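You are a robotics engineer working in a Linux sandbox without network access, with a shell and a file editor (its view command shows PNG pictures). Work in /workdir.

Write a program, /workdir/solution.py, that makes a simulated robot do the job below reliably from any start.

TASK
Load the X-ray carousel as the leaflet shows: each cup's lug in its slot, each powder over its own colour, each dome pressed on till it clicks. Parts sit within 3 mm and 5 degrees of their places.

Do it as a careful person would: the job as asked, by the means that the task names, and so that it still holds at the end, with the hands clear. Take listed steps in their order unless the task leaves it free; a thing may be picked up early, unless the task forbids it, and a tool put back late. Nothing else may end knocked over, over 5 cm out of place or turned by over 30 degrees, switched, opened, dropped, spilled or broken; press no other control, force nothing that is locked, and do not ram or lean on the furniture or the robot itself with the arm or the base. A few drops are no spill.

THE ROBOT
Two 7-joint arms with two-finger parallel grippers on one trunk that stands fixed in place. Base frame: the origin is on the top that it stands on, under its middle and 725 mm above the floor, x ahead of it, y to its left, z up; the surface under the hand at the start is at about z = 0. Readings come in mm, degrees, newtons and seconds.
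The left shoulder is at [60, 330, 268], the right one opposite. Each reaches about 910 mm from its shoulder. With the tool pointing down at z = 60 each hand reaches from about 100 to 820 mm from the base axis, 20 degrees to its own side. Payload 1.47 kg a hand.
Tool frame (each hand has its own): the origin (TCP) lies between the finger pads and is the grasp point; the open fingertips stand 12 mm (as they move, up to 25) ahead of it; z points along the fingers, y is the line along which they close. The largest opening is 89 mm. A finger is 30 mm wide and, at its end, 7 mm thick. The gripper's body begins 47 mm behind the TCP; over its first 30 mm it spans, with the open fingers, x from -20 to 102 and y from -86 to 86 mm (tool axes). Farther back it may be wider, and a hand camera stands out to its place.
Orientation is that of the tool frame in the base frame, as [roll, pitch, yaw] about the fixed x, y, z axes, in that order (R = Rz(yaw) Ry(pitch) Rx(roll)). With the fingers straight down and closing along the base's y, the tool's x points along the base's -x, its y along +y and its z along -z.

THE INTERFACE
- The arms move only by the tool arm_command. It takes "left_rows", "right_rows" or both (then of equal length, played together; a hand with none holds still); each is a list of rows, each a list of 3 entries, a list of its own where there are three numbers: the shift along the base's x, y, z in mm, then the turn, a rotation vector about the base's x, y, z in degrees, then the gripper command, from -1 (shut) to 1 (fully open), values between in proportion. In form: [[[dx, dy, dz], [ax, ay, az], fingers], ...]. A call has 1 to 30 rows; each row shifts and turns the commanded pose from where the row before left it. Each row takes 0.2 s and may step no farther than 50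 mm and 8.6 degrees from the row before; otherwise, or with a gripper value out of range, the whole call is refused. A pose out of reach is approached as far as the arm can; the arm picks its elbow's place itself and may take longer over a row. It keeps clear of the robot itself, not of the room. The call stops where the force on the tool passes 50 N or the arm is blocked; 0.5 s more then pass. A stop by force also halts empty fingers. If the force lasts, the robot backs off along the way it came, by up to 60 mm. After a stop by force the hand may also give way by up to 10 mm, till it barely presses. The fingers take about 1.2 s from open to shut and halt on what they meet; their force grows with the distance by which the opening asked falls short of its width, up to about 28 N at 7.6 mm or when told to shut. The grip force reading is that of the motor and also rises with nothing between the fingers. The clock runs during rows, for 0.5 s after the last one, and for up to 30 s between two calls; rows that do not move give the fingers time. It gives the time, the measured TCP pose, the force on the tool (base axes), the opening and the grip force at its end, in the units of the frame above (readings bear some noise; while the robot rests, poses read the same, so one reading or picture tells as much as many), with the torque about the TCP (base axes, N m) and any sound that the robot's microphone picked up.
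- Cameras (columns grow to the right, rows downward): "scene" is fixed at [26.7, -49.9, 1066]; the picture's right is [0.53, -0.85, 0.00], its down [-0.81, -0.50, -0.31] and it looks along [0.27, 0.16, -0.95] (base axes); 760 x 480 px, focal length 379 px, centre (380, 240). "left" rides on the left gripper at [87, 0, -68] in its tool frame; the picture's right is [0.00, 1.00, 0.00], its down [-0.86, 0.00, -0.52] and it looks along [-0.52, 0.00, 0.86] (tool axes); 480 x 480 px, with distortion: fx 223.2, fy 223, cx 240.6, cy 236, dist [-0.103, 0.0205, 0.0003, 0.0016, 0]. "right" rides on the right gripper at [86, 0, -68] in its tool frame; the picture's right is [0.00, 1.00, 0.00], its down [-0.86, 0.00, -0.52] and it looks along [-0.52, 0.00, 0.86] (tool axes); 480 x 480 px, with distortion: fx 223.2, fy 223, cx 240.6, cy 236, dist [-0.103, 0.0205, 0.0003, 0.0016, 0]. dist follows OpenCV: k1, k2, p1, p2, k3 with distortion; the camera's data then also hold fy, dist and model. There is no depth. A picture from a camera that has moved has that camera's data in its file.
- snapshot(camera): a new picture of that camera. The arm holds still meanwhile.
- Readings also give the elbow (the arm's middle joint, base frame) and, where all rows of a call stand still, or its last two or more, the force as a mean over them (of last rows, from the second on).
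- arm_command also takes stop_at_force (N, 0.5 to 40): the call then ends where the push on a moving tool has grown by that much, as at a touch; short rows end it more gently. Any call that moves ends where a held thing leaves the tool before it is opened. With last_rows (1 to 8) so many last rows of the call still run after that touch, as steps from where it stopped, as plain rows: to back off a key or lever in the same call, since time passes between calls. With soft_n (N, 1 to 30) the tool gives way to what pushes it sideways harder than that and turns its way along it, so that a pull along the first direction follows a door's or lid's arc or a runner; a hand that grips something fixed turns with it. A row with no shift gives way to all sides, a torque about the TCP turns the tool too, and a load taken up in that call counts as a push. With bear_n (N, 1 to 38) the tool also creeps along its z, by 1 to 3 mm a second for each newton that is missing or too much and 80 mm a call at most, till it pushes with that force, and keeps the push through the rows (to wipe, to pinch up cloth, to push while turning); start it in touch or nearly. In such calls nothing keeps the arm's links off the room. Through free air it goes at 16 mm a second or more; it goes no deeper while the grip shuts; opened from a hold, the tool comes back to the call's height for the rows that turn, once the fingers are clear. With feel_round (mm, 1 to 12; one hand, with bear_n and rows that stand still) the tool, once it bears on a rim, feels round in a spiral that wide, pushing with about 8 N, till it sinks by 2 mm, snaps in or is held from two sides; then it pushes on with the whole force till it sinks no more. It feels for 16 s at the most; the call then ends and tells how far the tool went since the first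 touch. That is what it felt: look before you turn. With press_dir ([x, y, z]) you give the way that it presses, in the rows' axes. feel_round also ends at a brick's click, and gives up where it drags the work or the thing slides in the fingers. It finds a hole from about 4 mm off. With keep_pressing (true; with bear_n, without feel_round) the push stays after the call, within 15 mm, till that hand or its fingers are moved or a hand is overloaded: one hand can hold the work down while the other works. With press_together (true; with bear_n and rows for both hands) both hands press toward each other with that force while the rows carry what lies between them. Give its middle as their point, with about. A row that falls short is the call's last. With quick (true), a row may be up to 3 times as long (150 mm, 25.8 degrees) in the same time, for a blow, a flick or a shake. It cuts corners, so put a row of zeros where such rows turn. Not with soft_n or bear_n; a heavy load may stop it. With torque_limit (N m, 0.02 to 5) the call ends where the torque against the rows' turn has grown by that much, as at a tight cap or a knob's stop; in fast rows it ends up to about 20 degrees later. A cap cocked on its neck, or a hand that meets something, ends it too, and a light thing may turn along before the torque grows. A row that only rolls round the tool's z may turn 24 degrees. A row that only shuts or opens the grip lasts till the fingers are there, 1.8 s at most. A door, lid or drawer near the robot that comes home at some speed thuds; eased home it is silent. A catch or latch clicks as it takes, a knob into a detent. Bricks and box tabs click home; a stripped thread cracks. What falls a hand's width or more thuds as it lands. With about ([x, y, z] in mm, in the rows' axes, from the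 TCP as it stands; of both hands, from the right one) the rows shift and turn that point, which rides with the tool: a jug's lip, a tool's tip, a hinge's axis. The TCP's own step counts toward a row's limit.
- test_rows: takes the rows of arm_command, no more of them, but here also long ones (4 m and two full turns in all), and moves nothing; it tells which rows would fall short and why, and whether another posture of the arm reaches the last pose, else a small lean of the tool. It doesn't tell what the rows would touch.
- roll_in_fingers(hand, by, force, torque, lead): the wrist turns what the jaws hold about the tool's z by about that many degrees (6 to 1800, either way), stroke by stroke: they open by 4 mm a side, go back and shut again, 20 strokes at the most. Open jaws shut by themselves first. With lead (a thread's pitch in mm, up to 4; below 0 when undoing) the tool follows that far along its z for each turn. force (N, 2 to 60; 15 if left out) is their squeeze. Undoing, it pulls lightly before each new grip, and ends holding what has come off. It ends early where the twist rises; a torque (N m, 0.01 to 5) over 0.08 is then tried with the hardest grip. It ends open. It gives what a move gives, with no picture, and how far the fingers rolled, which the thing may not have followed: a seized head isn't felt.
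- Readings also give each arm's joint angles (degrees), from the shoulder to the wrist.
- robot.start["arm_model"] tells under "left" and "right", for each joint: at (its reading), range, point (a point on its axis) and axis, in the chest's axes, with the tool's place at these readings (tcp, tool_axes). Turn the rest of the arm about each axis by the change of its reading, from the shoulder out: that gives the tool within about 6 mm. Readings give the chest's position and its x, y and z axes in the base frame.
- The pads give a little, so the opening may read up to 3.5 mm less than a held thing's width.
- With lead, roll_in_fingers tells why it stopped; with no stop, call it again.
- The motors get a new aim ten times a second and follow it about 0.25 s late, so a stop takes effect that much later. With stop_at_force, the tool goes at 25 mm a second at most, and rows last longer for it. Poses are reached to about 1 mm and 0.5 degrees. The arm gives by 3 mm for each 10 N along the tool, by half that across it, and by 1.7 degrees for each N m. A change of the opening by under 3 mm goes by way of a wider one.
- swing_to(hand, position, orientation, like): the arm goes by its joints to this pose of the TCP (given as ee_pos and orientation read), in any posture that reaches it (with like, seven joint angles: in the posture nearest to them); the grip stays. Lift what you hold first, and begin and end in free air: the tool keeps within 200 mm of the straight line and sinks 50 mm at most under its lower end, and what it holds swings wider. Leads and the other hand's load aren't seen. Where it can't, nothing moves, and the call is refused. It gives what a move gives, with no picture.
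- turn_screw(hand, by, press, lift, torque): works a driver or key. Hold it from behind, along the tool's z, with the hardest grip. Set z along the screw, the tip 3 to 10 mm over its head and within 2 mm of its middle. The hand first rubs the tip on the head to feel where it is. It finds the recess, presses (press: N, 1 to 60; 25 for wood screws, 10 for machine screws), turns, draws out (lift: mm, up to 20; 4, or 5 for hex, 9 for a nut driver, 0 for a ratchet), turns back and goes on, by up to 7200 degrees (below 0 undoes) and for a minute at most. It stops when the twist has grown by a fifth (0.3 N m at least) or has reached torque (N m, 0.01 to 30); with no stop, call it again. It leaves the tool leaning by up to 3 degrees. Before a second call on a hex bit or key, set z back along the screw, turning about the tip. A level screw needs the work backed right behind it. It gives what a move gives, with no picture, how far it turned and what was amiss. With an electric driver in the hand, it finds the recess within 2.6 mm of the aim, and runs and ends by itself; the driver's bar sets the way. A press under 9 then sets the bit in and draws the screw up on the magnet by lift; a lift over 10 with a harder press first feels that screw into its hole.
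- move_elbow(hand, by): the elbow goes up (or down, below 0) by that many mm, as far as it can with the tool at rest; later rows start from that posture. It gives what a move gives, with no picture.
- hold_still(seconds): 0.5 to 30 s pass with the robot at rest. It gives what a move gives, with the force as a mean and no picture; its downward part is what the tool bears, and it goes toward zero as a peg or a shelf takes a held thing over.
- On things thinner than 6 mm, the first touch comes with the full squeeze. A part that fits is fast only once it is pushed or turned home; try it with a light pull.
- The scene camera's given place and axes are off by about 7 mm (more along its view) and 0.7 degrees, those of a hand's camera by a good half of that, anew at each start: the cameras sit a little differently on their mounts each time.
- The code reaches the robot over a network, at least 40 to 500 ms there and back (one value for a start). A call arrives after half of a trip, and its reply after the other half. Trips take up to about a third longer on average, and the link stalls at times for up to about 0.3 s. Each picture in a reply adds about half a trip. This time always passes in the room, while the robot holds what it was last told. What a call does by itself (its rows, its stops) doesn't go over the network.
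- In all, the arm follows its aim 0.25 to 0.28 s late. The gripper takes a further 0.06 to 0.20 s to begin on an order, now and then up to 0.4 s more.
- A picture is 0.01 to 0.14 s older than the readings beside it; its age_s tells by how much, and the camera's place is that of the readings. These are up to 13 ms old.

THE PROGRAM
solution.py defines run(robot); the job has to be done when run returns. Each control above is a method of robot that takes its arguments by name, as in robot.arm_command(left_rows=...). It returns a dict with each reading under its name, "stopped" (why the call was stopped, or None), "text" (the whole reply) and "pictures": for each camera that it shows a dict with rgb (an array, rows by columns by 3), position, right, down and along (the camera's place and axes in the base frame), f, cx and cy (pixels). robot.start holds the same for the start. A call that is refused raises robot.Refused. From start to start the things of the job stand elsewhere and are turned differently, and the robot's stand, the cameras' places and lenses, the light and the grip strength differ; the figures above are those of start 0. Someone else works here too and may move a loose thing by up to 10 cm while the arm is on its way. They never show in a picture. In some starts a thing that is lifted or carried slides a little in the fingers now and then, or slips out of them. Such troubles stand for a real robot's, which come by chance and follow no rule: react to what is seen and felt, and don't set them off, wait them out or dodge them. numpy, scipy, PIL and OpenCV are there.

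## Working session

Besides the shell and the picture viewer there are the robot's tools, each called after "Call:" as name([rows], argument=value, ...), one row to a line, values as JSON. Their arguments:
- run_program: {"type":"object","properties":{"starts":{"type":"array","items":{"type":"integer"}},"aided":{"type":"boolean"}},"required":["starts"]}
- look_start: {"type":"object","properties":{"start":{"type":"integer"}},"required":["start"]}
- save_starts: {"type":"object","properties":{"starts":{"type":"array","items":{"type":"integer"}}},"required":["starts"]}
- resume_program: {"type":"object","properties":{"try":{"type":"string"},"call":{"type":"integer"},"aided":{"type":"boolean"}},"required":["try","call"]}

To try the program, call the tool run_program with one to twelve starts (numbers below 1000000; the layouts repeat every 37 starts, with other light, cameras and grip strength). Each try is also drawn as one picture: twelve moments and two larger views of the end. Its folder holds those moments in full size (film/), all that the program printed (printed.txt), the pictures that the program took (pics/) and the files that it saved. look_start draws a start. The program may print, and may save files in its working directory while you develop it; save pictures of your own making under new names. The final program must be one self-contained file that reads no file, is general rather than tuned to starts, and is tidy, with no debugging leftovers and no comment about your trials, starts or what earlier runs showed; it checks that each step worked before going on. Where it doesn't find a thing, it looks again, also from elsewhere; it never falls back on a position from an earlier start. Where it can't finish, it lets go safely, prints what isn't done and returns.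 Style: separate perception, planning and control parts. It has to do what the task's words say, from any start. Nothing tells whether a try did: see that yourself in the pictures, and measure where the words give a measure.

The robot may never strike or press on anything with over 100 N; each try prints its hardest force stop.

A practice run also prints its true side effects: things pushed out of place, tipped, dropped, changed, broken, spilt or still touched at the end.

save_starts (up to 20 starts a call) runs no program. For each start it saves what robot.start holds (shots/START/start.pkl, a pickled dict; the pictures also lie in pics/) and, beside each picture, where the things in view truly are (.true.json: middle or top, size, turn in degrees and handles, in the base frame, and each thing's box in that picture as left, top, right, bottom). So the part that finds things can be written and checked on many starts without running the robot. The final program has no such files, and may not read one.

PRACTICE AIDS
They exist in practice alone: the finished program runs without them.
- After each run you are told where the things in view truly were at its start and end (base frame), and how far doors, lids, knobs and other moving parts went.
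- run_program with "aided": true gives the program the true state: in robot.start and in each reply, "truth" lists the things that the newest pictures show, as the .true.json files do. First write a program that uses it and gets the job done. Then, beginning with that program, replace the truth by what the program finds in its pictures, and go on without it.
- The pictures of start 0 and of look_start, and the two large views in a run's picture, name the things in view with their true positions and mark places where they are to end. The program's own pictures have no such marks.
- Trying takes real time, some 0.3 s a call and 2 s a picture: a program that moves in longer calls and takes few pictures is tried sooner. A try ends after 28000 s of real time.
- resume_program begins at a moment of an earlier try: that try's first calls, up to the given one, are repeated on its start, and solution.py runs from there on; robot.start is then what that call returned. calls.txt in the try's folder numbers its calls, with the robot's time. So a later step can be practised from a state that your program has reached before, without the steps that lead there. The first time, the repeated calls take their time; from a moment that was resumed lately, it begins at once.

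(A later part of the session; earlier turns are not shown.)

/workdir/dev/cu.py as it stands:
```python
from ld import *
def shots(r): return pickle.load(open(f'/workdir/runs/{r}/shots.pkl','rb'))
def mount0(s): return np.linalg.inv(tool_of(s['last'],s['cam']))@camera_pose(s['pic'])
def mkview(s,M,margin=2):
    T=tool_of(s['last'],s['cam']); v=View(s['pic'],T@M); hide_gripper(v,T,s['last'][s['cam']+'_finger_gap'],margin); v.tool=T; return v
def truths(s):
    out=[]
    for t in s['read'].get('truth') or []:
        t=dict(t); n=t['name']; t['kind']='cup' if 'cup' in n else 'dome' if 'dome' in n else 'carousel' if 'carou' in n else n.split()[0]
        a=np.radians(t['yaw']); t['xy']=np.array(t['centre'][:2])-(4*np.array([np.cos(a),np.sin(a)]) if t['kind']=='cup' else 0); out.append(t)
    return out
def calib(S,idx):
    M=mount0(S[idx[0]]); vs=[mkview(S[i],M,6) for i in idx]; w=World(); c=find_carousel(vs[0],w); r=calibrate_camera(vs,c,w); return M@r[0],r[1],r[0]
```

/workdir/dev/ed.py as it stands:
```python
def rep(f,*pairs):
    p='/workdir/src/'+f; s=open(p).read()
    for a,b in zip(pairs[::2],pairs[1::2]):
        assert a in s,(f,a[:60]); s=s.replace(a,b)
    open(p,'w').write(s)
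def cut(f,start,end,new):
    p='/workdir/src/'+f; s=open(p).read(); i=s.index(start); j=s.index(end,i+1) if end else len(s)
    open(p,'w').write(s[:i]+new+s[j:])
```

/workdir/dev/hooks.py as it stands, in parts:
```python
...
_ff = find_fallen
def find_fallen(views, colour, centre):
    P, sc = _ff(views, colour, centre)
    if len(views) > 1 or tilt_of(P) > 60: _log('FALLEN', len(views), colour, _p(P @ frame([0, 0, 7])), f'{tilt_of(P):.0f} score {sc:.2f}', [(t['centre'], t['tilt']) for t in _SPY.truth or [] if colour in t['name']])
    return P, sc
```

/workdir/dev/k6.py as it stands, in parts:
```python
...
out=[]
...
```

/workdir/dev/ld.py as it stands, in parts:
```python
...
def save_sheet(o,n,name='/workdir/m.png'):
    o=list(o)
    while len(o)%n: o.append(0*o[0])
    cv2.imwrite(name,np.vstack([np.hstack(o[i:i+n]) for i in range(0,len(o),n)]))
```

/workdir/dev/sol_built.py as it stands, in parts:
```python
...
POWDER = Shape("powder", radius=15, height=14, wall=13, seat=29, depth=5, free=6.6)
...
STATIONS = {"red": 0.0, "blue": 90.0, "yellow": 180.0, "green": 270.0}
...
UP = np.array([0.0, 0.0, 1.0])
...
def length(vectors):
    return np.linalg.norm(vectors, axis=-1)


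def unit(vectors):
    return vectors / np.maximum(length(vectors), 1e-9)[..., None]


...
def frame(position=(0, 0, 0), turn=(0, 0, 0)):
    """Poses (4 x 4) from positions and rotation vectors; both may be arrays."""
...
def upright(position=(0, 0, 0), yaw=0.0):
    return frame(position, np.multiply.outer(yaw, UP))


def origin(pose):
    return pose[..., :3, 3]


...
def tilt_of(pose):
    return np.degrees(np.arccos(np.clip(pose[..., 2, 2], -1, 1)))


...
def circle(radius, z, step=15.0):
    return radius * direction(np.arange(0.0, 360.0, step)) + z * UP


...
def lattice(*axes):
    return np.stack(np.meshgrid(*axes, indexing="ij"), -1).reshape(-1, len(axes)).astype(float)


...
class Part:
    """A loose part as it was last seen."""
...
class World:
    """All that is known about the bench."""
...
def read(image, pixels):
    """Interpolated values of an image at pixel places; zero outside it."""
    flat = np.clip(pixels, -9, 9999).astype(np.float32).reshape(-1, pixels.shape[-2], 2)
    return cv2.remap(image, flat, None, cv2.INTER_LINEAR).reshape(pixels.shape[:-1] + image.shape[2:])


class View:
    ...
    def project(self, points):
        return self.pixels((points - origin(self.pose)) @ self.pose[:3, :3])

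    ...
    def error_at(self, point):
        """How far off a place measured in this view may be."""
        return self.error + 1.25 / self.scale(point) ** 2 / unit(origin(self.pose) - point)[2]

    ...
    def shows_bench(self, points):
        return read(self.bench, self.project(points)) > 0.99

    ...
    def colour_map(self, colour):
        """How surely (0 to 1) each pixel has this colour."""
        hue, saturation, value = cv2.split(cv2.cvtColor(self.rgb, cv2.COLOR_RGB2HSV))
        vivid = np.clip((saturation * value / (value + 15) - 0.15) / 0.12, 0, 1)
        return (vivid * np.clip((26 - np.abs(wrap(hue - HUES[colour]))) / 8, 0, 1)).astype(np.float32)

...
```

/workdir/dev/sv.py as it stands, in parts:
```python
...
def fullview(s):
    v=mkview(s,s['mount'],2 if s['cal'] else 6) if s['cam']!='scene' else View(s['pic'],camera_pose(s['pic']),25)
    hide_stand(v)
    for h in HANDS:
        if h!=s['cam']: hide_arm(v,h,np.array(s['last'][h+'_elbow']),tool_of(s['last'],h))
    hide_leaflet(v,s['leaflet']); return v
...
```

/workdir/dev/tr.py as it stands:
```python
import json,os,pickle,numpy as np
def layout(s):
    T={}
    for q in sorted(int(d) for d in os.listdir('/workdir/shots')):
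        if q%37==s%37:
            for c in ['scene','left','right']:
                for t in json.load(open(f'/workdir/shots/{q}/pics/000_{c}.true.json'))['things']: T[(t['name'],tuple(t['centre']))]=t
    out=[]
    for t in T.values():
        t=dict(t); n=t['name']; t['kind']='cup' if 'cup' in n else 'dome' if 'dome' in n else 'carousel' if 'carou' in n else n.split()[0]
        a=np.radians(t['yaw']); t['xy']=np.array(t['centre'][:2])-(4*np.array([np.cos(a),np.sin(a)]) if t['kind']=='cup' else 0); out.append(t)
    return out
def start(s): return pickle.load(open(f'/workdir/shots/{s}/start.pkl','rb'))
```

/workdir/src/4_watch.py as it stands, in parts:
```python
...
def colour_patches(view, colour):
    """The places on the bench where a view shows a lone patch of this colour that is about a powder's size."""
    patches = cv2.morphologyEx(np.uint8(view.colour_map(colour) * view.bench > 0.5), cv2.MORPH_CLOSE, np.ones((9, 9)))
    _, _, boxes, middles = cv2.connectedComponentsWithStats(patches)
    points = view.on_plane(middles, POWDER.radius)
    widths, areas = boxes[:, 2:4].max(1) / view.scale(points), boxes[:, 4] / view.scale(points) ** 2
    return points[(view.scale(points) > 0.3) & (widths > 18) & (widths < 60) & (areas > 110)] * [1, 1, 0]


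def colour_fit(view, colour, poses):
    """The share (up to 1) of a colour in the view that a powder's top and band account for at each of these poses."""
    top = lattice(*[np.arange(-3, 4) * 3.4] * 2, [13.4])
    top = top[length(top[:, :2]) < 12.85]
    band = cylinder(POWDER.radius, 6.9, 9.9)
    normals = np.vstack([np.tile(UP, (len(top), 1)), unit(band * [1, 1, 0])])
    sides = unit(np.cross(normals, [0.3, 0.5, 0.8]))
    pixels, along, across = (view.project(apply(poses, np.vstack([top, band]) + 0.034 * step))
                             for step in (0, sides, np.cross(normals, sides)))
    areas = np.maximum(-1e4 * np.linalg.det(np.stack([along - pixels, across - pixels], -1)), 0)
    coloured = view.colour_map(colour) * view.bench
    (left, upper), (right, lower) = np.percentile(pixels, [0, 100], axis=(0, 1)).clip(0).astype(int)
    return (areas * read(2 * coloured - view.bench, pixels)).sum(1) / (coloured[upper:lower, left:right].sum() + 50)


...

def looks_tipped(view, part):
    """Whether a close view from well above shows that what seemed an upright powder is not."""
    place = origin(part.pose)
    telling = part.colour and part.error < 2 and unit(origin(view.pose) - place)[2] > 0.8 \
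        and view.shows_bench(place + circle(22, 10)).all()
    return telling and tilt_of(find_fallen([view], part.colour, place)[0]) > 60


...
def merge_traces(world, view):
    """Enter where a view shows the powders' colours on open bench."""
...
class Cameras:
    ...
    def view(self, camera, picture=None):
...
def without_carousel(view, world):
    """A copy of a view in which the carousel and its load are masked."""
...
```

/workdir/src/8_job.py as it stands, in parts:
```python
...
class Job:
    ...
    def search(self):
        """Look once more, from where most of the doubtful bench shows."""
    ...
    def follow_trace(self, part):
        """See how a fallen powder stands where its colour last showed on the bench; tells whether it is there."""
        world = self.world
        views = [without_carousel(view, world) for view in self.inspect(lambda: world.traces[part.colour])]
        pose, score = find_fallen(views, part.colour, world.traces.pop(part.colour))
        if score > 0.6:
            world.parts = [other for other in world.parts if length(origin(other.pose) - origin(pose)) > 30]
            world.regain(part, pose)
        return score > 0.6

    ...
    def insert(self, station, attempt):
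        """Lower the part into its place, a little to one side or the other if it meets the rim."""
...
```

```bash
cd /workdir; ls runs | tail -30; cat dev/sv.py dev/q7.py dev/ed.py; for s in 264 278 287; do echo == $s; grep -E "FALLEN|INJECT|SETBACK|LYING|END" runs/028_start$s/log.txt | cut -c1-220; done
```

```text
023_start211
024_start211
024_start212
024_start223
024_start224
024_start225
024_start226
024_start228
024_start230
024_start232
024_start246
024_start252
024_start254
025_start260
025_start261
025_start262
025_start263
025_start265
025_start267
025_start269
025_start275
025_start276
025_start277
025_start279
025_start289
026_start277
027_start265
028_start264
028_start278
028_start287
from cu import *
def fullview(s):
    v=mkview(s,s['mount'],2 if s['cal'] else 6) if s['cam']!='scene' else View(s['pic'],camera_pose(s['pic']),25)
    hide_stand(v)
    for h in HANDS:
        if h!=s['cam']: hide_arm(v,h,np.array(s['last'][h+'_elbow']),tool_of(s['last'],h))
    hide_leaflet(v,s['leaflet']); return v
if __name__=='__main__':
    Sx=shots(sys.argv[1]); save_sheet([cv2.resize(draw(fullview(Sx[int(i)])),(480,480)) for i in sys.argv[2:]],min(3,len(sys.argv)-2))
from sv import *
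sc=[]
for f in sorted(glob.glob('/workdir/runs/02[45]_*/shots.pkl'))[int(sys.argv[1])::2]:
  r=f.split('/')[3]; S=shots(r)
  for i,s in enumerate(S[:100]):
    if s['cal'] and not s['held'] and 'pick' not in s['tag']:
        v=without_carousel(fullview(s),World(s['leaflet'],carousel=s['carousel'],loaded=s['loaded']))
        for t in truths(s):
            if t['kind'] in STATIONS and t['centre'][2]<16:
                p=np.array([*t['xy'],0]); e=v.error_at(p)
                if e<2 and v.shows_bench(p+circle(22,10)).all():
                    sc.append(1); tp=tilt_of(find_fallen([v],t['kind'],p)[0])>60
                    if tp or t['tilt']>5: print(r[-3:],i,t['kind'],t['tilt'],tp,unit(origin(v.pose)-p)[2].round(2),looks_tipped(v,Part(POWDER,upright(p),t['kind'],error=e)))
print(len(sc))
def rep(f,*pairs):
    p='/workdir/src/'+f; s=open(p).read()
    for a,b in zip(pairs[::2],pairs[1::2]):
        assert a in s,(f,a[:60]); s=s.replace(a,b)
    open(p,'w').write(s)
def cut(f,start,end,new):
    p='/workdir/src/'+f; s=open(p).read(); i=s.index(start); j=s.index(end,i+1) if end else len(s)
    open(p,'w').write(s[:i]+new+s[j:])
== 264
SETBACK in reach_for a cup is not where it was seen
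INJECT edge
FALLEN 1 red [223.8  71.   15. ] yaw -60.0 tilt 90.0 90 score 0.83 [([223.0, 72.0, 15.0], 90)]
FALLEN 3 red [223.6  71.1  15. ] yaw -60.0 tilt 90.0 90 score 0.73 [([223.0, 72.0, 15.0], 90)]
FALLEN 3 red [225.9  79.4   7. ] yaw 6.0 tilt 0.0 0 score 0.83 [([226.0, 80.0, 7.0], 0)]
INJECT edge
FALLEN 1 blue [254.   24.6  15. ] yaw -30.0 tilt 90.0 90 score 0.87 [([253.0, 25.0, 15.0], 90)]
FALLEN 3 blue [254.2  24.6  15. ] yaw -30.0 tilt 90.0 90 score 0.79 [([253.0, 25.0, 15.0], 90)]
INJECT head
LYING 3 blue powder [375.5 214.1  24.6] yaw 4.3 tilt 30.5 score 0.03 | TRUE sample cup err [ 23.  -25.   12.6] yaw 82.0 tilt 0
INJECT edge
FALLEN 1 yellow [328.6 -76.   15. ] yaw -30.0 tilt 90.0 90 score 0.73 [([327.0, -75.0, 15.0], 90)]
SETBACK in reach_for a yellow powder is not where it was seen
FALLEN 1 yellow [328.3 -75.8  15. ] yaw -30.0 tilt 90.0 90 score 0.73 [([327.0, -75.0, 15.0], 90)]
INJECT edge
FALLEN 1 green [203.   96.9  15. ] yaw -73.0 tilt 90.0 90 score 0.88 [([203.0, 98.0, 15.0], 90)]
SETBACK in travel the left hand has no free way
FALLEN 1 green [202.7  96.9  15. ] yaw -73.0 tilt 90.0 90 score 0.87 [([203.0, 98.0, 15.0], 90)]
SETBACK in travel the left hand has no free way
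FALLEN 1 green [202.9  96.9  15. ] yaw -75.0 tilt 90.0 90 score 0.87 [([203.0, 98.0, 15.0], 90)]
FALLEN 1 green [203.2  97.   15. ] yaw -75.0 tilt 90.0 90 score 0.90 [([203.0, 98.0, 15.0], 90)]
FALLEN 3 green [203.3  97.3  15. ] yaw -75.0 tilt 90.0 90 score 0.81 [([203.0, 98.0, 15.0], 90)]
FALLEN 3 green [204.1 -45.    7. ] yaw 6.0 tilt 0.0 0 score 0.54 [([204.0, -45.0, 7.0], 0)]
FALLEN 1 yellow [328.8 -75.7  15. ] yaw -28.0 tilt 90.0 90 score 0.74 [([327.0, -75.0, 15.0], 90)]
SETBACK in reach_for a yellow powder is not where it was seen
FALLEN 1 yellow [328.6 -75.5  15. ] yaw -30.0 tilt 90.0 90 score 0.74 [([327.0, -75.0, 15.0], 90)]
FALLEN 1 yellow [328.7 -76.2  15. ] yaw -34.0 tilt 90.0 90 score 0.77 [([327.0, -75.0, 15.0], 90)]
FALLEN 3 yellow [328.5 -76.   15. ] yaw -32.0 tilt 90.0 90 score 0.67 [([327.0, -75.0, 15.0], 90)]
FALLEN 3 yellow [320.1 -72.7   7. ] yaw 6.0 tilt 0.0 0 score 0.79 [([320.0, -73.0, 7.0], 0)]
FALLEN 3 blue [277.1  18.8   7. ] yaw 0.0 tilt 0.0 180 score -0.87 [([278.0, 26.0, 7.0], 180)]
LYING 3 blue powder [342.6 149.5  42.3] yaw -1.5 tilt 33.7 score 0.03 | TRUE red powder sample err [ 3.6 15.5 13.3] yaw -35.0 tilt 0
FALLEN 3 blue [276.6  31.8   7. ] yaw -4.0 tilt 0.0 180 score -0.77 [([278.0, 26.0, 7.0], 180)]
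LYING 3 blue powder [356.9 157.3  34. ] yaw -4.8 tilt 35.8 score 0.01 | TRUE red powder sample err [17.9 23.3  5. ] yaw -35.0 tilt 0
FALLEN 3 blue [284.1  45.3   7. ] yaw 8.0 tilt 0.0 180 score -1.00 [([278.0, 26.0, 7.0], 180)]
LYING 3 blue powder [356.3 159.4  31.9] yaw -3.3 tilt 31.8 score 0.01 | TRUE red powder sample err [17.3 25.4  2.9] yaw -35.0 tilt 0
FALLEN 3 blue [285.6  45.3   7. ] yaw -10.0 tilt 0.0 180 score -1.00 [([278.0, 26.0, 7.0], 180)]
LYING 3 blue powder [355.5 160.7  34. ] yaw -7.7 tilt 40.2 score 0.03 | TRUE red powder sample err [16.5 26.7  5. ] yaw -35.0 tilt 0
FALLEN 3 blue [282.6  45.3   7. ] yaw -4.0 tilt 0.0 180 score -1.14 [([278.0, 26.0, 7.0], 180)]
LYING 3 blue powder [355.3 159.1  33.1] yaw -6.5 tilt 40.8 score 0.02 | TRUE red powder sample err [16.3 25.1  4.1] yaw -35.0 tilt 0
FALLEN 3 blue [278.6  45.3   7. ] yaw 4.0 tilt 0.0 180 score -1.32 [([278.0, 26.0, 7.0], 180)]
LYING 3 blue powder [339.5 148.9  43. ] yaw -3.1 tilt 31.6 score 0.05 | TRUE red powder sample err [ 0.5 14.9 14. ] yaw -35.0 tilt 0
FALLEN 3 blue [279.6  45.8   7. ] yaw 4.0 tilt 0.0 180 score -1.34 [([278.0, 26.0, 7.0], 180)]
LYING 3 blue powder [339.8 148.4  42.8] yaw -2.5 tilt 31.3 score 0.04 | TRUE red powder sample err [ 0.8 14.4 13.8] yaw -35.0 tilt 0
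FALLEN 3 blue [283.2  44.7   7. ] yaw -8.0 tilt 0.0 180 score -1.46 [([278.0, 26.0, 7.0], 180)]
LYING 3 blue powder [367.4 215.6  34.2] yaw 6.4 tilt 37.4 score 0.05 | TRUE yellow powder sample err [ 14.4 -24.4   5.2] yaw 37.0 tilt 0
FALLEN 3 blue [281.6  45.3   7. ] yaw -2.0 tilt 0.0 180 score -1.43 [([278.0, 26.0, 7.0], 180)]
LYING 3 blue powder [372.2 220.1  33.2] yaw 4.9 tilt 34.0 score 0.06 | TRUE yellow powder sample err [ 19.2 -19.9   4.2] yaw 37.0 tilt 0
FALLEN 3 blue [279.6  45.3   7. ] yaw 2.0 tilt 0.0 180 score -1.31 [([278.0, 26.0, 7.0], 180)]
LYING 3 blue powder [372.2 219.8  33.1] yaw 5.3 tilt 34.7 score 0.05 | TRUE yellow powder sample err [ 19.2 -20.2   4.1] yaw 37.0 tilt 0
END real 1104.4649453163147
== 278
INJECT edge
FALLEN 1 green [298.2  -4.4  15. ] yaw -75.0 tilt 90.0 90 score 0.90 [([298.0, -3.0, 15.0], 90)]
FALLEN 3 green [297.9  -3.7  15. ] yaw -75.0 tilt 90.0 90 score 0.80 [([298.0, -3.0, 15.0], 90)]
FALLEN 3 green [300.6  29.8   7. ] yaw 0.0 tilt 0.0 0 score 0.83 [([300.0, 30.0, 7.0], 0)]
INJECT edge
FALLEN 1 blue [303.3  25.7  15. ] yaw 17.0 tilt 90.0 90 score 0.82 [([302.0, 25.0, 15.0], 90)]
FALLEN 3 blue [302.9  25.   15. ] yaw 15.0 tilt 90.0 90 score 0.76 [([302.0, 25.0, 15.0], 90)]
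INJECT head
INJECT edge
FALLEN 1 red [ 328.3 -200.1   15. ] yaw -45.0 tilt 90.0 90 score 0.78 [([328.0, -199.0, 15.0], 90)]
SETBACK in reach_for a red powder is not where it was seen
FALLEN 1 red [ 328.6 -200.    15. ] yaw -45.0 tilt 90.0 90 score 0.78 [([328.0, -199.0, 15.0], 90)]
SETBACK in travel stopped in row 22 (right hand): the arm was blocked (forearm on something outside)
INJECT none
FALLEN 3 blue [311.2  35.9   7. ] yaw -2.0 tilt 0.0 180 score -0.77 [([307.0, 29.0, 7.0], 180)]
LYING 3 blue powder [317.  219.2  36.8] yaw 7.5 tilt 41.9 score 0.02 | TRUE yellow powder sample err [ 18.  -10.8   7.8] yaw 7.0 tilt 0
FALLEN 3 blue [306.5  27.2   7. ] yaw 6.0 tilt 0.0 180 score 0.04 [([307.0, 29.0, 7.0], 180)]
LYING 3 blue powder [317.5 218.2  36.1] yaw 6.6 tilt 39.7 score 0.03 | TRUE yellow powder sample err [ 18.5 -11.8   7.1] yaw 7.0 tilt 0
FALLEN 3 blue [308.2  21.6   7. ] yaw 8.0 tilt 0.0 180 score -0.66 [([307.0, 29.0, 7.0], 180)]
LYING 3 blue powder [322.1 215.7  35. ] yaw 6.6 tilt 40.2 score 0.01 | TRUE yellow powder sample err [ 23.1 -14.3   6. ] yaw 7.0 tilt 0
FALLEN 1 red [ 329.  -200.1   15. ] yaw -47.0 tilt 90.0 90 score 0.74 [([328.0, -199.0, 15.0], 90)]
FALLEN 3 blue [309.5  21.8   7. ] yaw -2.0 tilt 0.0 180 score -0.70 [([307.0, 29.0, 7.0], 180)]
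LYING 3 blue powder [319.  217.9  37. ] yaw 3.2 tilt 31.1 score 0.04 | TRUE yellow powder sample err [ 20.  -12.1   8. ] yaw 7.0 tilt 0
FALLEN 3 blue [305.9  31.9   7. ] yaw -8.0 tilt 0.0 180 score -0.32 [([307.0, 29.0, 7.0], 180)]
LYING 3 blue powder [317.1 218.1  36.2] yaw 7.5 tilt 41.9 score 0.03 | TRUE yellow powder sample err [ 18.1 -11.9   7.2] yaw 7.0 tilt 0
FALLEN 3 blue [307.1  26.3   7. ] yaw -2.0 tilt 0.0 180 score -0.12 [([307.0, 29.0, 7.0], 180)]
LYING 3 blue powder [318.5 217.1  34.8] yaw 7.7 tilt 38.8 score 0.00 | TRUE yellow powder sample err [ 19.5 -12.9   5.8] yaw 7.0 tilt 0
FALLEN 3 blue [309.2  19.5   7. ] yaw 0.0 tilt 0.0 180 score -0.77 [([307.0, 29.0, 7.0], 180)]
LYING 3 blue powder [370.3 175.8  25.2] yaw -1.8 tilt 40.1 score 0.01 | TRUE sample cup err [ 7.7 31.6 13.2] yaw -53.0 tilt 0
FALLEN 3 blue [306.1  29.5   7. ] yaw -2.0 tilt 0.0 180 score 0.13 [([307.0, 29.0, 7.0], 180)]
FALLEN 3 blue [310.7  41.8   7. ] yaw -10.0 tilt 0.0 180 score -1.25 [([307.0, 29.0, 7.0], 180)]
LYING 3 blue powder [325.5 216.4  31.8] yaw 4.9 tilt 34.1 score 0.02 | TRUE yellow powder sample err [ 26.5 -13.6   2.8] yaw 7.0 tilt 0
FALLEN 3 blue [312.6  43.4   7. ] yaw -6.0 tilt 0.0 180 score -1.23 [([307.0, 29.0, 7.0], 180)]
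LYING 3 blue powder [325.4 216.6  32.5] yaw 4.9 tilt 35.8 score 0.02 | TRUE yellow powder sample err [ 26.4 -13.4   3.5] yaw 7.0 tilt 0
END real 970.359534740448
== 287
SETBACK in travel stopped in row 9 (left hand): the held thing left the tool
LYING 3 cup [290.2  -2.6  34.5] yaw 0.0 tilt 1.4 score 0.18 | TRUE sample cup err [ 6.1  8.9 22.5] yaw 61.0 tilt 0
SETBACK in reach_for a cup is not where it was seen
INJECT edge
FALLEN 1 yellow [276.4 147.7  15. ] yaw -56.0 tilt 90.0 90 score 0.77 [([276.0, 149.0, 15.0], 90)]
FALLEN 3 yellow [276.3 148.3  15. ] yaw -58.0 tilt 90.0 90 score 0.68 [([276.0, 149.0, 15.0], 90)]
FALLEN 3 yellow [300.2 131.1   7. ] yaw 0.0 tilt 0.0 0 score 0.79 [([300.0, 131.0, 7.0], 0)]
INJECT edge
SETBACK in rest stopped in row 6 (left hand): the held thing left the tool
FALLEN 3 blue [ 393.3 -257.3    7. ] yaw 10.0 tilt 0.0 0 score 0.84 [([393.0, -257.0, 7.0], 0)]
INJECT edge
FALLEN 1 red [394.9  22.9  15. ] yaw -105.0 tilt 90.0 90 score 0.82 [([395.0, 24.0, 15.0], 90)]
SETBACK in reach_for a red powder is not where it was seen
FALLEN 1 red [395.2  22.9  15. ] yaw -105.0 tilt 90.0 90 score 0.81 [([395.0, 24.0, 15.0], 90)]
INJECT edge
FALLEN 3 green [ 377.2 -349.2   15. ] yaw 45.0 tilt 90.0 90 score 0.75 [([377.0, -349.0, 15.0], 90)]
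INJECT head
FALLEN 3 green [ 410.5 -217.     7. ] yaw 10.0 tilt 0.0 0 score 0.76 [([411.0, -217.0, 7.0], 0)]
SETBACK in reach_for a red powder is not where it was seen
FALLEN 1 red [394.9  23.3  15. ] yaw -105.0 tilt 90.0 90 score 0.80 [([395.0, 24.0, 15.0], 90)]
FALLEN 3 red [394.7  23.5  15. ] yaw -105.0 tilt 90.0 90 score 0.72 [([395.0, 24.0, 15.0], 90)]
FALLEN 3 red [405.1  13.8   7. ] yaw 4.0 tilt 0.0 0 score 0.84 [([405.0, 14.0, 7.0], 0)]
END real 775.3157196044922
```

```bash
cd /workdir; cat dev/cu.py | head -60; grep -nE "FALLEN 3 blue" -B8 runs/028_start278/log.txt | grep -E "snap|FALLEN" | cut -c1-120 | head -30
```

```text
from ld import *
def shots(r): return pickle.load(open(f'/workdir/runs/{r}/shots.pkl','rb'))
def mount0(s): return np.linalg.inv(tool_of(s['last'],s['cam']))@camera_pose(s['pic'])
def mkview(s,M,margin=2):
    T=tool_of(s['last'],s['cam']); v=View(s['pic'],T@M); hide_gripper(v,T,s['last'][s['cam']+'_finger_gap'],margin); v.tool=T; return v
def truths(s):
    out=[]
    for t in s['read'].get('truth') or []:
        t=dict(t); n=t['name']; t['kind']='cup' if 'cup' in n else 'dome' if 'dome' in n else 'carousel' if 'carou' in n else n.split()[0]
        a=np.radians(t['yaw']); t['xy']=np.array(t['centre'][:2])-(4*np.array([np.cos(a),np.sin(a)]) if t['kind']=='cup' else 0); out.append(t)
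    return out
def calib(S,idx):
    M=mount0(S[idx[0]]); vs=[mkview(S[i],M,6) for i in idx]; w=World(); c=find_carousel(vs[0],w); r=calibrate_camera(vs,c,w); return M@r[0],r[1],r[0]
225-   #180 snap 35 left
226-FALLEN 1 blue [303.3  25.7  15. ] yaw 17.0 tilt 90.0 90 score 0.82 [([302.0, 25.0, 15.0], 90)]
228-   #183 snap 36 left
230-   #186 snap 37 left
231:FALLEN 3 blue [302.9  25.   15. ] yaw 15.0 tilt 90.0 90 score 0.76 [([302.0, 25.0, 15.0], 90)]
351-   #284 snap 56 right
353-   #287 snap 57 right
355-   #290 snap 58 right
356:FALLEN 3 blue [311.2  35.9   7. ] yaw -2.0 tilt 0.0 180 score -0.77 [([307.0, 29.0, 7.0], 180)]
374-   #307 snap 64 right
376-   #310 snap 65 right
378-   #313 snap 66 right
379:FALLEN 3 blue [306.5  27.2   7. ] yaw 6.0 tilt 0.0 180 score 0.04 [([307.0, 29.0, 7.0], 180)]
399-   #332 snap 72 right
401-   #335 snap 73 right
403-   #338 snap 74 right
404:FALLEN 3 blue [308.2  21.6   7. ] yaw 8.0 tilt 0.0 180 score -0.66 [([307.0, 29.0, 7.0], 180)]
429-   #362 snap 81 right
431-   #365 snap 82 right
433-   #368 snap 83 right
434:FALLEN 3 blue [309.5  21.8   7. ] yaw -2.0 tilt 0.0 180 score -0.70 [([307.0, 29.0, 7.0], 180)]
452-   #385 snap 89 right
454-   #388 snap 90 right
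456-   #391 snap 91 right
457:FALLEN 3 blue [305.9  31.9   7. ] yaw -8.0 tilt 0.0 180 score -0.32 [([307.0, 29.0, 7.0], 180)]
477-   #410 snap 97 right
479-   #413 snap 98 right
481-   #416 snap 99 right
482:FALLEN 3 blue [307.1  26.3   7. ] yaw -2.0 tilt 0.0 180 score -0.12 [([307.0, 29.0, 7.0], 180)]
500-   #433 snap 105 right
```

```bash
cd /workdir/dev; cat ld.py | head -40; cat > q9.py <<'E'
from sv import *
S=shots('028_start278'); ims=[]
for i in (56,57,58,64,65,66,72,73,74):
    s=S[i]; v=fullview(s); u,w=v.project(np.array([[307,29,7.]]))[0].astype(int)
    im=cv2.copyMakeBorder(np.clip(v.rgb,0,255).astype(np.uint8),50,50,50,50,0)[w:w+100,u:u+100]
    cm=cv2.copyMakeBorder(np.uint8(255*v.colour_map('blue')),50,50,50,50,0)[w:w+100,u:u+100]
    ims.append(cv2.resize(np.hstack([im,np.dstack([cm]*3)]),(520,260),interpolation=cv2.INTER_CUBIC))
save_sheet(ims,3)
E
python3 q9.py
```

```text
import glob,sys,types,time,pickle
from tr import *
def _load():
    src=''.join(open(f).read() for f in sorted(glob.glob('/workdir/src/[1-8]_*.py')))
    open('/workdir/dev/sol_built.py','w').write(src)
_load()
from sol_built import *
import sol_built as S
np.set_printoptions(suppress=True,precision=2,linewidth=200)
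def tool_of(d,h):
    T=frame(d[h+'_ee_pos']); T[:3,:3]=Rotation.from_euler('xyz',d[h+'_orientation'],degrees=True).as_matrix(); return T
def start_views(d):
    out={}
    for c,p in d['pictures'].items():
        v=View(p,camera_pose(p)); hide_stand(v)
        for h in HANDS:
            if h==c: hide_gripper(v,tool_of(d,h),d[h+'_finger_gap'],5)
            else: hide_arm(v,h,np.array(d[h+'_elbow']),tool_of(d,h))
        out[c]=v
    return out
def true_leaflet(L):
    l=[t for t in L if t['kind']=='leaflet'][0]; return upright([*l['xy'],0],l['yaw'])@frame([0,-96,0])
def true_carousel(L):
    l=[t for t in L if t['kind']=='carousel'][0]; return upright([*l['xy'],0],l['yaw']+45)
def draw(v):
    im=v.rgb[:,:,::-1].clip(0,255).copy(); im[v.clear<.5]=im[v.clear<.5]*.7+[60,0,0]; return im.astype('uint8')

def crop(v,px,half,size,items=(),text=''):
    k=size/(2*half); M=np.array([[k,0,size/2-k*px[0]],[0,k,size/2-k*px[1]]])
    im=cv2.warpAffine(v.rgb[:,:,::-1].copy(),M,(size,size),flags=cv2.INTER_CUBIC); im=(255*(im.clip(0,255)/255)**.75).astype('uint8')
    for pts,col in items:
        for p in v.project(pts)@M[:,:2].T+M[:,2]: cv2.circle(im,(int(p[0]*16),int(p[1]*16)),12,col,-1,cv2.LINE_AA,4)
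    cv2.putText(im,text,(2,11),0,.4,(0,255,255),1); return im
def save_sheet(o,n,name='/workdir/m.png'):
    o=list(o)
    while len(o)%n: o.append(0*o[0])
    cv2.imwrite(name,np.vstack([np.hstack(o[i:i+n]) for i in range(0,len(o),n)]))
```

View /workdir/m.png

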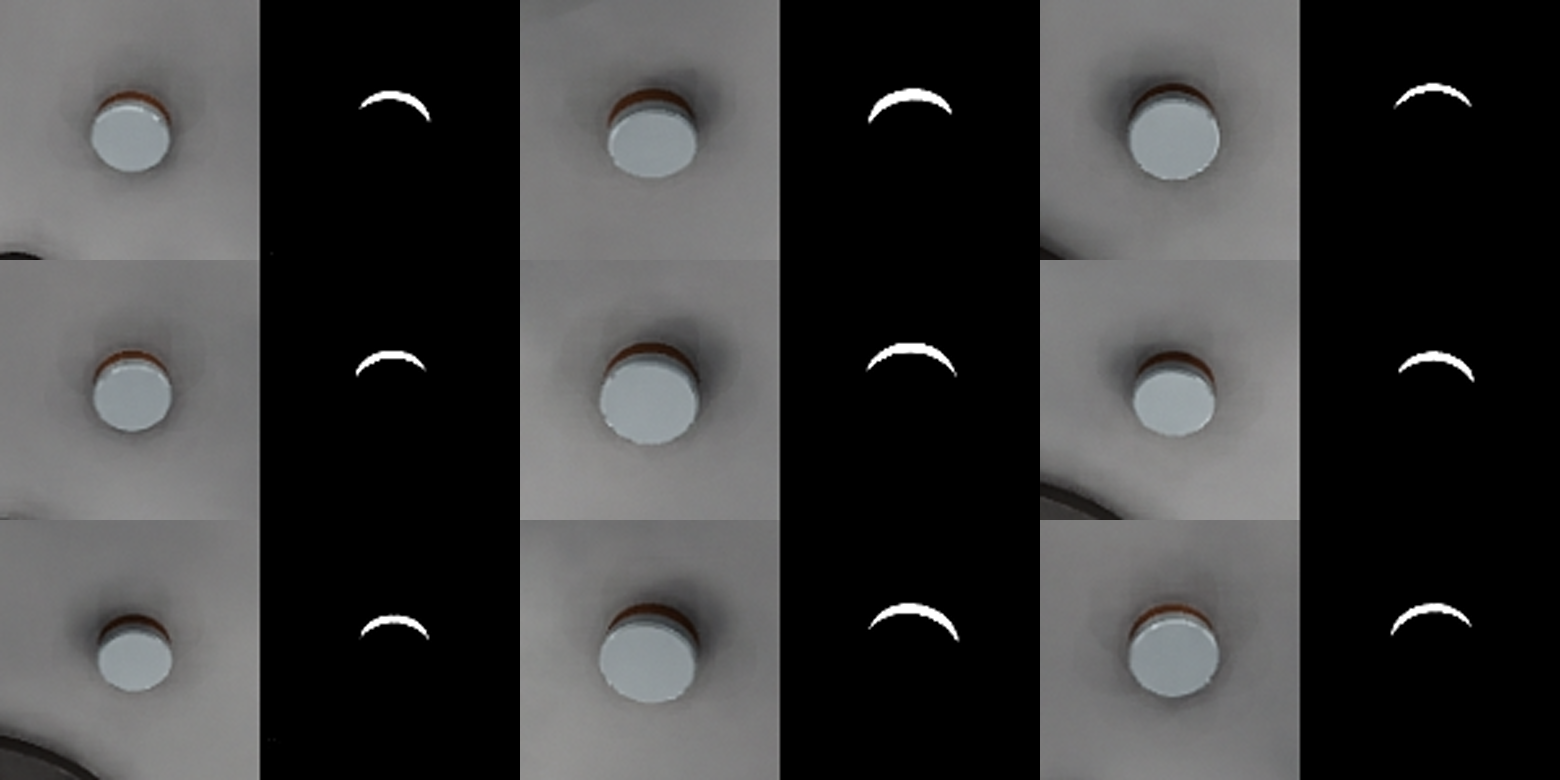

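```bash
cd /workdir/dev; cp -r ../src ../src_v6; cat > x.py <<'E'
import sys; sys.path.insert(0,'/workdir/dev')
from ed import *
cut('4_watch.py','def find_fallen','def looks_tipped','''def find_fallen(views, colour, centre, reach):
    """The pose of a powder that stands on its foot, edge or head near centre, and how well the views show it."""
    def best(poses):
        scores = np.mean([colour_fit(view, colour, poses) for view in views], 0)
        return poses[scores.argmax()], scores.max()

    def spread(stances, step):
        places = frame(centre + lattice(*[np.arange(-reach, reach + 0.1, step)] * 2, [0]))
        return (places[:, None] @ stances @ frame(-half)).reshape(-1, 4, 4)

    half = POWDER.height / 2 * UP
    on_edge = upright(POWDER.radius * UP, np.arange(0, 360, 15.0)) @ frame(turn=[0, 90, 0])
    pose, _ = best(np.vstack([spread(frame(half, [[0, 0, 0], [180, 0, 0]]), 1), spread(on_edge, 2)]))
    moves = lattice(*[np.arange(-2, 2.1, 0.5)] * 2, [0], np.arange(-10, 11, 2))
    return best(upright(origin(pose) + moves[:, :3], moves[:, 3]) @ frame(-origin(pose)) @ pose)


''')
rep('4_watch.py','find_fallen([view], part.colour, place)[0]','find_fallen([view], part.colour, place, 14)[0]')
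rep('8_job.py','world.traces.pop(part.colour))\n        if score','world.traces.pop(part.colour), 26)\n        if score')
E
python3 x.py; sed -i 's/def find_fallen(views, colour, centre):/def find_fallen(views, colour, centre, reach):/; s/_ff(views, colour, centre)/_ff(views, colour, centre, reach)/' hooks.py
cat > q10.py <<'E'
from sv import *
import re
for r in ('028_start264','028_start278','028_start287'):
    S=shots(r); last=None
    for l in open(f'/workdir/runs/{r}/log.txt'):
        m=re.search(r'snap (\d+)',l)
        if m: last=int(m.group(1))
        if l.startswith('FALLEN 3'):
            c=l.split()[2]; ss=S[last-2:last+1]
            vs=[without_carousel(fullview(s),World(s['leaflet'],carousel=s['carousel'],loaded=s['loaded'])) for s in ss]
            t=[t for s in ss for t in truths(s) if t['kind']==c][-1]; p=np.array([*t['xy'],0])
            tr=[q for v in vs for q in colour_patches(v,c) if length(q-p)<60]
            if not tr: print(r,last,c,'no trace'); continue
            t0=time.time(); P,sc=find_fallen(vs,c,tr[-1],26)
            print(r[-3:],last,c,t['tilt'],'trace off',(tr[-1]-p)[:2],'->',(origin(P@frame([0,0,7]))-p)[:2],round(tilt_of(P)),round(sc,2),[round(colour_fit(v,c,P[None]@frame(lattice([-3,0,3],[-3,0,3],[0])))[4],2) for v in vs],round(time.time()-t0,1))
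E
python3 q10.py
```

```text
264 26 red 90 trace off [ 3.62 -4.87] -> [ 0.62 -0.87] 90 0.73 [np.float64(0.68), np.float64(0.82), np.float64(0.68)] 2.2
264 30 red 0 trace off [2.41 4.44] -> [-0.09 -0.56] 0 0.83 [np.float64(0.82), np.float64(0.84), np.float64(0.82)] 2.0
264 39 blue 90 trace off [ 8.16 -4.43] -> [ 1.16 -0.43] 90 0.79 [np.float64(0.82), np.float64(0.87), np.float64(0.73)] 2.1
264 58 green 90 trace off [ 0.26 -3.69] -> [ 0.26 -0.69] 90 0.81 [np.float64(0.75), np.float64(0.89), np.float64(0.8)] 2.2
264 62 green 0 trace off [2.14 6.02] -> [0.14 0.02] 0 0.54 [np.float64(-0.02), np.float64(0.84), np.float64(0.79)] 2.1
264 71 yellow 90 trace off [ 7.58 -4.78] -> [ 1.45 -0.99] 90 0.67 [np.float64(0.69), np.float64(0.77), np.float64(0.62)] 2.0
264 75 yellow 0 trace off [-4.93 -0.18] -> [0.07 0.32] 0 0.79 [np.float64(0.76), np.float64(0.8), np.float64(0.78)] 2.0
028_start264 82 blue no trace
028_start264 93 blue no trace
028_start264 101 blue no trace
028_start264 109 blue no trace
028_start264 117 blue no trace
028_start264 125 blue no trace
028_start264 133 blue no trace
028_start264 141 blue no trace
028_start264 149 blue no trace
028_start264 157 blue no trace
278 24 green 90 trace off [ 1.89 -8.17] -> [-0.11 -0.67] 90 0.8 [np.float64(0.83), np.float64(0.8), np.float64(0.79)] 2.0
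278 28 green 0 trace off [2.57 4.25] -> [ 0.57 -0.25] 0 0.83 [np.float64(0.8), np.float64(0.86), np.float64(0.85)] 2.2
278 37 blue 90 trace off [11.4   3.54] -> [0.9  0.04] 90 0.76 [np.float64(0.78), np.float64(0.83), np.float64(0.7)] 2.0
028_start278 58 blue no trace
028_start278 66 blue no trace
028_start278 74 blue no trace
028_start278 83 blue no trace
028_start278 91 blue no trace
028_start278 99 blue no trace
028_start278 107 blue no trace
028_start278 115 blue no trace
028_start278 123 blue no trace
028_start278 131 blue no trace
287 32 yellow 90 trace off [ 4.12 -6.36] -> [ 0.33 -0.73] 90 0.68 [np.float64(0.64), np.float64(0.77), np.float64(0.64)] 1.9
287 36 yellow 0 trace off [1.73 5.6 ] -> [0.23 0.1 ] 0 0.79 [np.float64(0.77), np.float64(0.8), np.float64(0.8)] 2.0
287 45 blue 0 trace off [-5.2  -0.81] -> [ 0.3  -0.31] 0 0.84 [np.float64(0.83), np.float64(0.82), np.float64(0.86)] 2.0
287 62 green 90 trace off [7.22 7.76] -> [ 0.22 -0.24] 90 0.75 [np.float64(0.69), np.float64(0.84), np.float64(0.74)] 2.1
287 67 green 0 trace off [-3.48  2.98] -> [-0.48 -0.02] 0 0.76 [np.float64(0.68), np.float64(0.84), np.float64(0.76)] 2.0
287 76 red 90 trace off [-0.28 -1.53] -> [-0.28 -0.53] 90 0.72 [np.float64(0.96), np.float64(0.68), np.float64(0.8)] 2.0
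287 80 red 0 trace off [-4.44  1.78] -> [ 0.06 -0.22] 0 0.84 [np.float64(0.82), np.float64(0.85), np.float64(0.84)] 2.2
```

```bash
cd /workdir/dev; sed -i "s/if not tr: print(r,last,c,'no trace'); continue/if tr: continue\n            tr=[p+19*direction(np.random.rand()*360)]/" q10.py; python3 q10.py | sed 's/np.float64//g'
```

```text
264 82 blue 180 trace off [-16.41   9.58] -> [ 1.09 -0.92] 180 0.07 [(-0.16), (0.56), (-0.21)] 2.1
264 93 blue 180 trace off [18.64  3.69] -> [0.64 0.19] 180 0.25 [(0.12), (0.47), (0.16)] 2.0
264 101 blue 180 trace off [-17.24  -7.99] -> [0.76 0.51] 180 0.22 [(-0.3), (0.59), (0.38)] 2.0
264 109 blue 180 trace off [-18.83  -2.52] -> [0.67 0.98] 180 0.18 [(-0.42), (0.59), (0.38)] 2.0
264 117 blue 180 trace off [-4.48 18.47] -> [0.52 0.47] 180 0.18 [(0.17), (0.45), (-0.08)] 2.0
264 125 blue 180 trace off [15.01 11.65] -> [1.01 0.65] 180 0.07 [(-0.2), (0.03), (0.38)] 2.0
264 133 blue 180 trace off [-17.24   7.98] -> [ 0.76 -0.02] 180 0.14 [(-0.04), (0.35), (0.12)] 2.0
264 141 blue 180 trace off [-9.57 16.41] -> [ 1.43 -0.09] 180 0.08 [(0.0), (0.38), (-0.15)] 2.1
264 149 blue 180 trace off [ 8.43 17.03] -> [1.43 0.53] 180 0.06 [(0.21), (0.14), (-0.18)] 2.0
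264 157 blue 180 trace off [ -0.15 -19.  ] -> [1.35 0.  ] 180 0.06 [(0.02), (0.3), (-0.13)] 2.0
278 58 blue 180 trace off [17.89  6.39] -> [-0.11 -0.11] 180 0.36 [(0.3), (0.48), (0.3)] 2.1
278 66 blue 180 trace off [-2.6  18.82] -> [-0.6  -0.18] 180 0.41 [(0.32), (0.43), (0.47)] 2.0
278 74 blue 180 trace off [  9.27 -16.59] -> [-0.73 -0.09] 180 0.36 [(0.2), (0.46), (0.42)] 2.2
278 83 blue 180 trace off [ 9.37 16.53] -> [-0.13  0.03] 180 0.31 [(0.2), (0.44), (0.3)] 2.2
278 91 blue 180 trace off [ 11.81 -14.88] -> [0.31 0.12] 180 0.25 [(-0.06), (0.55), (0.26)] 2.2
278 99 blue 180 trace off [  5.03 -18.32] -> [ 0.03 -0.32] 180 0.39 [(0.48), (0.44), (0.24)] 2.2
278 107 blue 180 trace off [15.3  11.27] -> [-0.7  -0.23] 180 0.36 [(0.35), (0.35), (0.39)] 2.5
278 115 blue 180 trace off [-11.69 -14.98] -> [-1.19  0.52] 180 0.11 [(0.2), (-0.21), (0.35)] 2.4
278 123 blue 180 trace off [-18.49   4.38] -> [ 0.51 -0.12] 180 0.1 [(0.12), (0.32), (-0.15)] 2.3
278 131 blue 180 trace off [14.44 12.35] -> [-0.56  0.35] 180 0.15 [(0.31), (-0.24), (0.38)] 2.4
```

```bash
cd /workdir/dev; cat > x.py <<'E'
import sys; sys.path.insert(0,'/workdir/dev')
from ed import *
rep('4_watch.py','''    (left, upper), (right, lower) = np.percentile(pixels, [0, 100], axis=(0, 1)).clip(0).astype(int)
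    return (areas * read(2 * coloured - view.bench, pixels)).sum(1) / (coloured[upper:lower, left:right].sum() + 50)
''','''    agreement = coloured + cv2.dilate(coloured, np.ones((3, 3))) - view.bench
    (left, upper), (right, lower) = np.percentile(pixels, [0, 100], axis=(0, 1)).clip(0).astype(int)
    return (areas * read(agreement, pixels)).sum(1) / (coloured[upper:lower, left:right].sum() + 30)
''')
E
python3 x.py; sed -i "s/if tr: continue/tr0=tr/; s/tr=\[p+19/tr=tr0 or [p+19/" q10.py; python3 q10.py | sed 's/np.float64//g'
```

```text
264 26 red 90 trace off [ 3.62 -4.87] -> [ 0.83 -0.74] 90 0.78 [(0.72), (0.86), (0.75)] 2.6
264 30 red 0 trace off [2.41 4.44] -> [-0.09 -0.56] 0 0.86 [(0.86), (0.87), (0.86)] 2.6
264 39 blue 90 trace off [ 8.16 -4.43] -> [ 1.03 -0.14] 90 0.86 [(0.84), (0.91), (0.82)] 2.3
264 58 green 90 trace off [ 0.26 -3.69] -> [ 0.26 -0.69] 90 0.9 [(0.87), (0.96), (0.89)] 2.4
264 62 green 0 trace off [2.14 6.02] -> [ 0.14 -0.48] 0 0.7 [(0.26), (0.94), (0.9)] 2.1
264 71 yellow 90 trace off [ 7.58 -4.78] -> [ 1.32 -0.69] 90 0.71 [(0.68), (0.78), (0.67)] 2.0
264 75 yellow 0 trace off [-4.93 -0.18] -> [0.07 0.32] 0 0.81 [(0.8), (0.82), (0.81)] 2.1
264 82 blue 180 trace off [-12.96 -13.9 ] -> [0.54 0.1 ] 180 0.35 [(0.25), (0.41), (0.4)] 2.0
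264 93 blue 180 trace off [12.36 14.43] -> [0.36 0.43] 180 0.48 [(0.47), (0.68), (0.31)] 1.9
264 101 blue 180 trace off [-18.95  -1.39] -> [0.55 0.61] 180 0.39 [(-0.14), (0.75), (0.58)] 2.0
264 109 blue 180 trace off [-14.82 -11.89] -> [1.18 0.61] 180 0.39 [(0.07), (0.68), (0.43)] 2.0
264 117 blue 180 trace off [10.71 15.7 ] -> [0.71 0.2 ] 180 0.43 [(0.34), (0.59), (0.36)] 2.0
264 125 blue 180 trace off [ -6.   -18.03] -> [ 0.5  -0.53] 180 0.35 [(0.21), (0.58), (0.26)] 1.9
264 133 blue 180 trace off [ 6.73 17.77] -> [0.73 0.27] 180 0.43 [(0.26), (0.5), (0.52)] 2.0
264 141 blue 180 trace off [ -6.61 -17.81] -> [ 0.89 -0.31] 180 0.37 [(0.22), (0.61), (0.28)] 1.9
264 149 blue 180 trace off [18.99 -0.51] -> [ 0.99 -0.01] 180 0.35 [(0.35), (0.53), (0.18)] 1.9
264 157 blue 180 trace off [10.64 15.74] -> [ 1.14 -0.26] 180 0.35 [(0.26), (0.59), (0.21)] 2.0
278 24 green 90 trace off [ 1.89 -8.17] -> [-0.11 -0.67] 90 0.9 [(0.94), (0.91), (0.89)] 2.4
278 28 green 0 trace off [2.57 4.25] -> [ 0.57 -0.25] 0 0.92 [(0.91), (0.94), (0.92)] 2.4
278 37 blue 90 trace off [11.4   3.54] -> [0.9  0.04] 90 0.84 [(0.86), (0.9), (0.8)] 2.7
278 58 blue 180 trace off [-14.07  12.77] -> [-0.07 -0.23] 180 0.55 [(0.47), (0.64), (0.54)] 2.6
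278 66 blue 180 trace off [17.64 -7.07] -> [-0.36 -0.07] 180 0.58 [(0.44), (0.65), (0.63)] 2.3
278 74 blue 180 trace off [11.31 15.26] -> [-0.69 -0.24] 180 0.57 [(0.5), (0.63), (0.59)] 2.4
278 83 blue 180 trace off [ 15.27 -11.31] -> [-0.23 -0.31] 180 0.52 [(0.46), (0.51), (0.6)] 2.3
278 91 blue 180 trace off [-7.96 17.25] -> [0.04 0.25] 180 0.48 [(0.33), (0.69), (0.42)] 2.3
278 99 blue 180 trace off [-14.41 -12.39] -> [-0.41  0.11] 180 0.57 [(0.52), (0.65), (0.55)] 2.6
278 107 blue 180 trace off [-18.87  -2.19] -> [-0.37 -0.19] 180 0.57 [(0.58), (0.65), (0.47)] 2.4
278 115 blue 180 trace off [ 14.82 -11.89] -> [-0.18 -0.39] 180 0.39 [(0.34), (0.53), (0.3)] 2.4
278 123 blue 180 trace off [18.01 -6.05] -> [ 0.01 -0.05] 180 0.39 [(0.42), (0.42), (0.34)] 2.2
278 131 blue 180 trace off [  1.67 -18.93] -> [ 0.17 -0.43] 180 0.42 [(0.38), (0.53), (0.36)] 2.1
287 32 yellow 90 trace off [ 4.12 -6.36] -> [ 0.33 -0.73] 90 0.72 [(0.69), (0.79), (0.69)] 2.0
287 36 yellow 0 trace off [1.73 5.6 ] -> [0.23 0.1 ] 0 0.81 [(0.79), (0.82), (0.82)] 2.0
287 45 blue 0 trace off [-5.2  -0.81] -> [ 0.3  -0.31] 0 0.89 [(0.89), (0.89), (0.91)] 2.2
287 62 green 90 trace off [7.22 7.76] -> [ 0.22 -0.24] 90 0.9 [(0.86), (0.95), (0.9)] 2.1
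287 67 green 0 trace off [-3.48  2.98] -> [-0.48 -0.02] 0 0.88 [(0.79), (0.95), (0.9)] 2.1
287 76 red 90 trace off [-0.28 -1.53] -> [-0.05 -0.59] 90 0.77 [(0.91), (0.75), (0.83)] 2.2
287 80 red 0 trace off [-4.44  1.78] -> [0.06 0.28] 0 0.87 [(0.85), (0.89), (0.87)] 2.0
```

```bash
cd /workdir/dev; cat > x.py <<'E'
import sys; sys.path.insert(0,'/workdir/dev')
from ed import *
rep('4_watch.py','near centre, and how well the views show it."""\n    def best(poses):\n        scores = np.mean([colour_fit','near centre, and whether the views bear it out."""\n    def best(poses):\n        scores = np.mean([colour_fit',
'''    return best(upright(origin(pose) + moves[:, :3], moves[:, 3]) @ frame(-origin(pose)) @ pose)
''','''    pose, score = best(upright(origin(pose) + moves[:, :3], moves[:, 3]) @ frame(-origin(pose)) @ pose)
    return pose, score > (0.25 if tilt_of(pose) > 135 else 0.62)    # on its head it shows a mere sliver of colour
''','(areas > 110)','(areas > 55)')
rep('8_job.py','''        pose, score = find_fallen(views, part.colour, world.traces.pop(part.colour), 26)
        if score > 0.6:''','''        pose, found = find_fallen(views, part.colour, world.traces.pop(part.colour), 26)
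        if found:''','return score > 0.6','return found')
E
python3 x.py; sed -i 's/f.{tilt_of(P):.0f} score {sc:.2f}., \[(t/f"{tilt_of(P):.0f} {sc}", [(t/' hooks.py
cat > q7.py <<'E'
from sv import *
sc=[];nt=0;nf=0
for f in sorted(glob.glob('/workdir/runs/02[45]_*/shots.pkl'))[int(sys.argv[1])::2]:
  r=f.split('/')[3]; S=shots(r)
  for i,s in enumerate(S[:100]):
    if s['carousel'] is None or s['held'] or 'pick' in s['tag']: continue
    w=World(s['leaflet'],carousel=s['carousel'],loaded=s['loaded']); v=fullview(s); v.error=0 if s['cal'] else 25 if s['cam']=='scene' else 12; v=without_carousel(v,w)
    merge_traces(w,v)
    for c,p in w.traces.items():
        nt+=1
        if not any(t['kind']==c and length(p[:2]-t['xy'])<45 for t in truths(s)): nf+=1; print(' false trace',r[-3:],i,s['cam'],c,p.round(),[(t['kind']) for t in truths(s) if length(p[:2]-t['xy'])<45], s['tag'][-2:])
    if s['cal']:
        for t in truths(s):
            if t['kind'] in STATIONS and t['centre'][2]<16:
                p=np.array([*t['xy'],0]); e=v.error_at(p)
                if e<2 and v.shows_bench(p+circle(22,10)).all():
                    sc.append(1); tp=looks_tipped(v,Part(POWDER,upright(p),t['kind'],error=e))
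                    if tp or t['tilt']>5: print(r[-3:],i,t['kind'],t['tilt'],tp,unit(origin(v.pose)-p)[2].round(2))
print(len(sc),nt,nf)
E
python3 q7.py 0 > a.txt & (sleep 3; python3 q7.py 1 > b.txt); wait; cat a.txt b.txt | cut -c1-150 | tail -50
```

```text
 false trace 225 36 right blue [341. 187.   0.] [] ['reach_for', 'look']
 false trace 228 13 left blue [641. 587.   0.] [] ['reach_for', 'look']
 false trace 260 8 left blue [630. 481.   0.] [] ['reach_for', 'look']
 false trace 265 55 left red [506. 101.   0.] [] ['reach_for', 'look']
 false trace 265 55 left yellow [495. 101.   0.] [] ['reach_for', 'look']
 false trace 279 39 right yellow [101. 126.   0.] [] ['calibrate', 'inspect']
 false trace 279 47 right green [104. -14.   0.] [] ['seat', 'leave']
101 355 7
 false trace 224 46 right yellow [219. -14.   0.] [] ['seat', 'leave']
 false trace 254 36 left green [336. 279.   0.] [] ['seat', 'leave']
 false trace 267 31 right blue [ 456. -307.    0.] [] ['calibrate', 'inspect']
277 52 green 90 False 0.75
277 53 green 90 True 0.9
277 54 green 90 True 0.9
277 64 green 90 True 0.9
277 65 green 90 True 0.9
277 96 green 90 True 0.89
 false trace 289 54 left yellow [587. 220.   0.] [] ['reach_for', 'look']
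132 513 4
```

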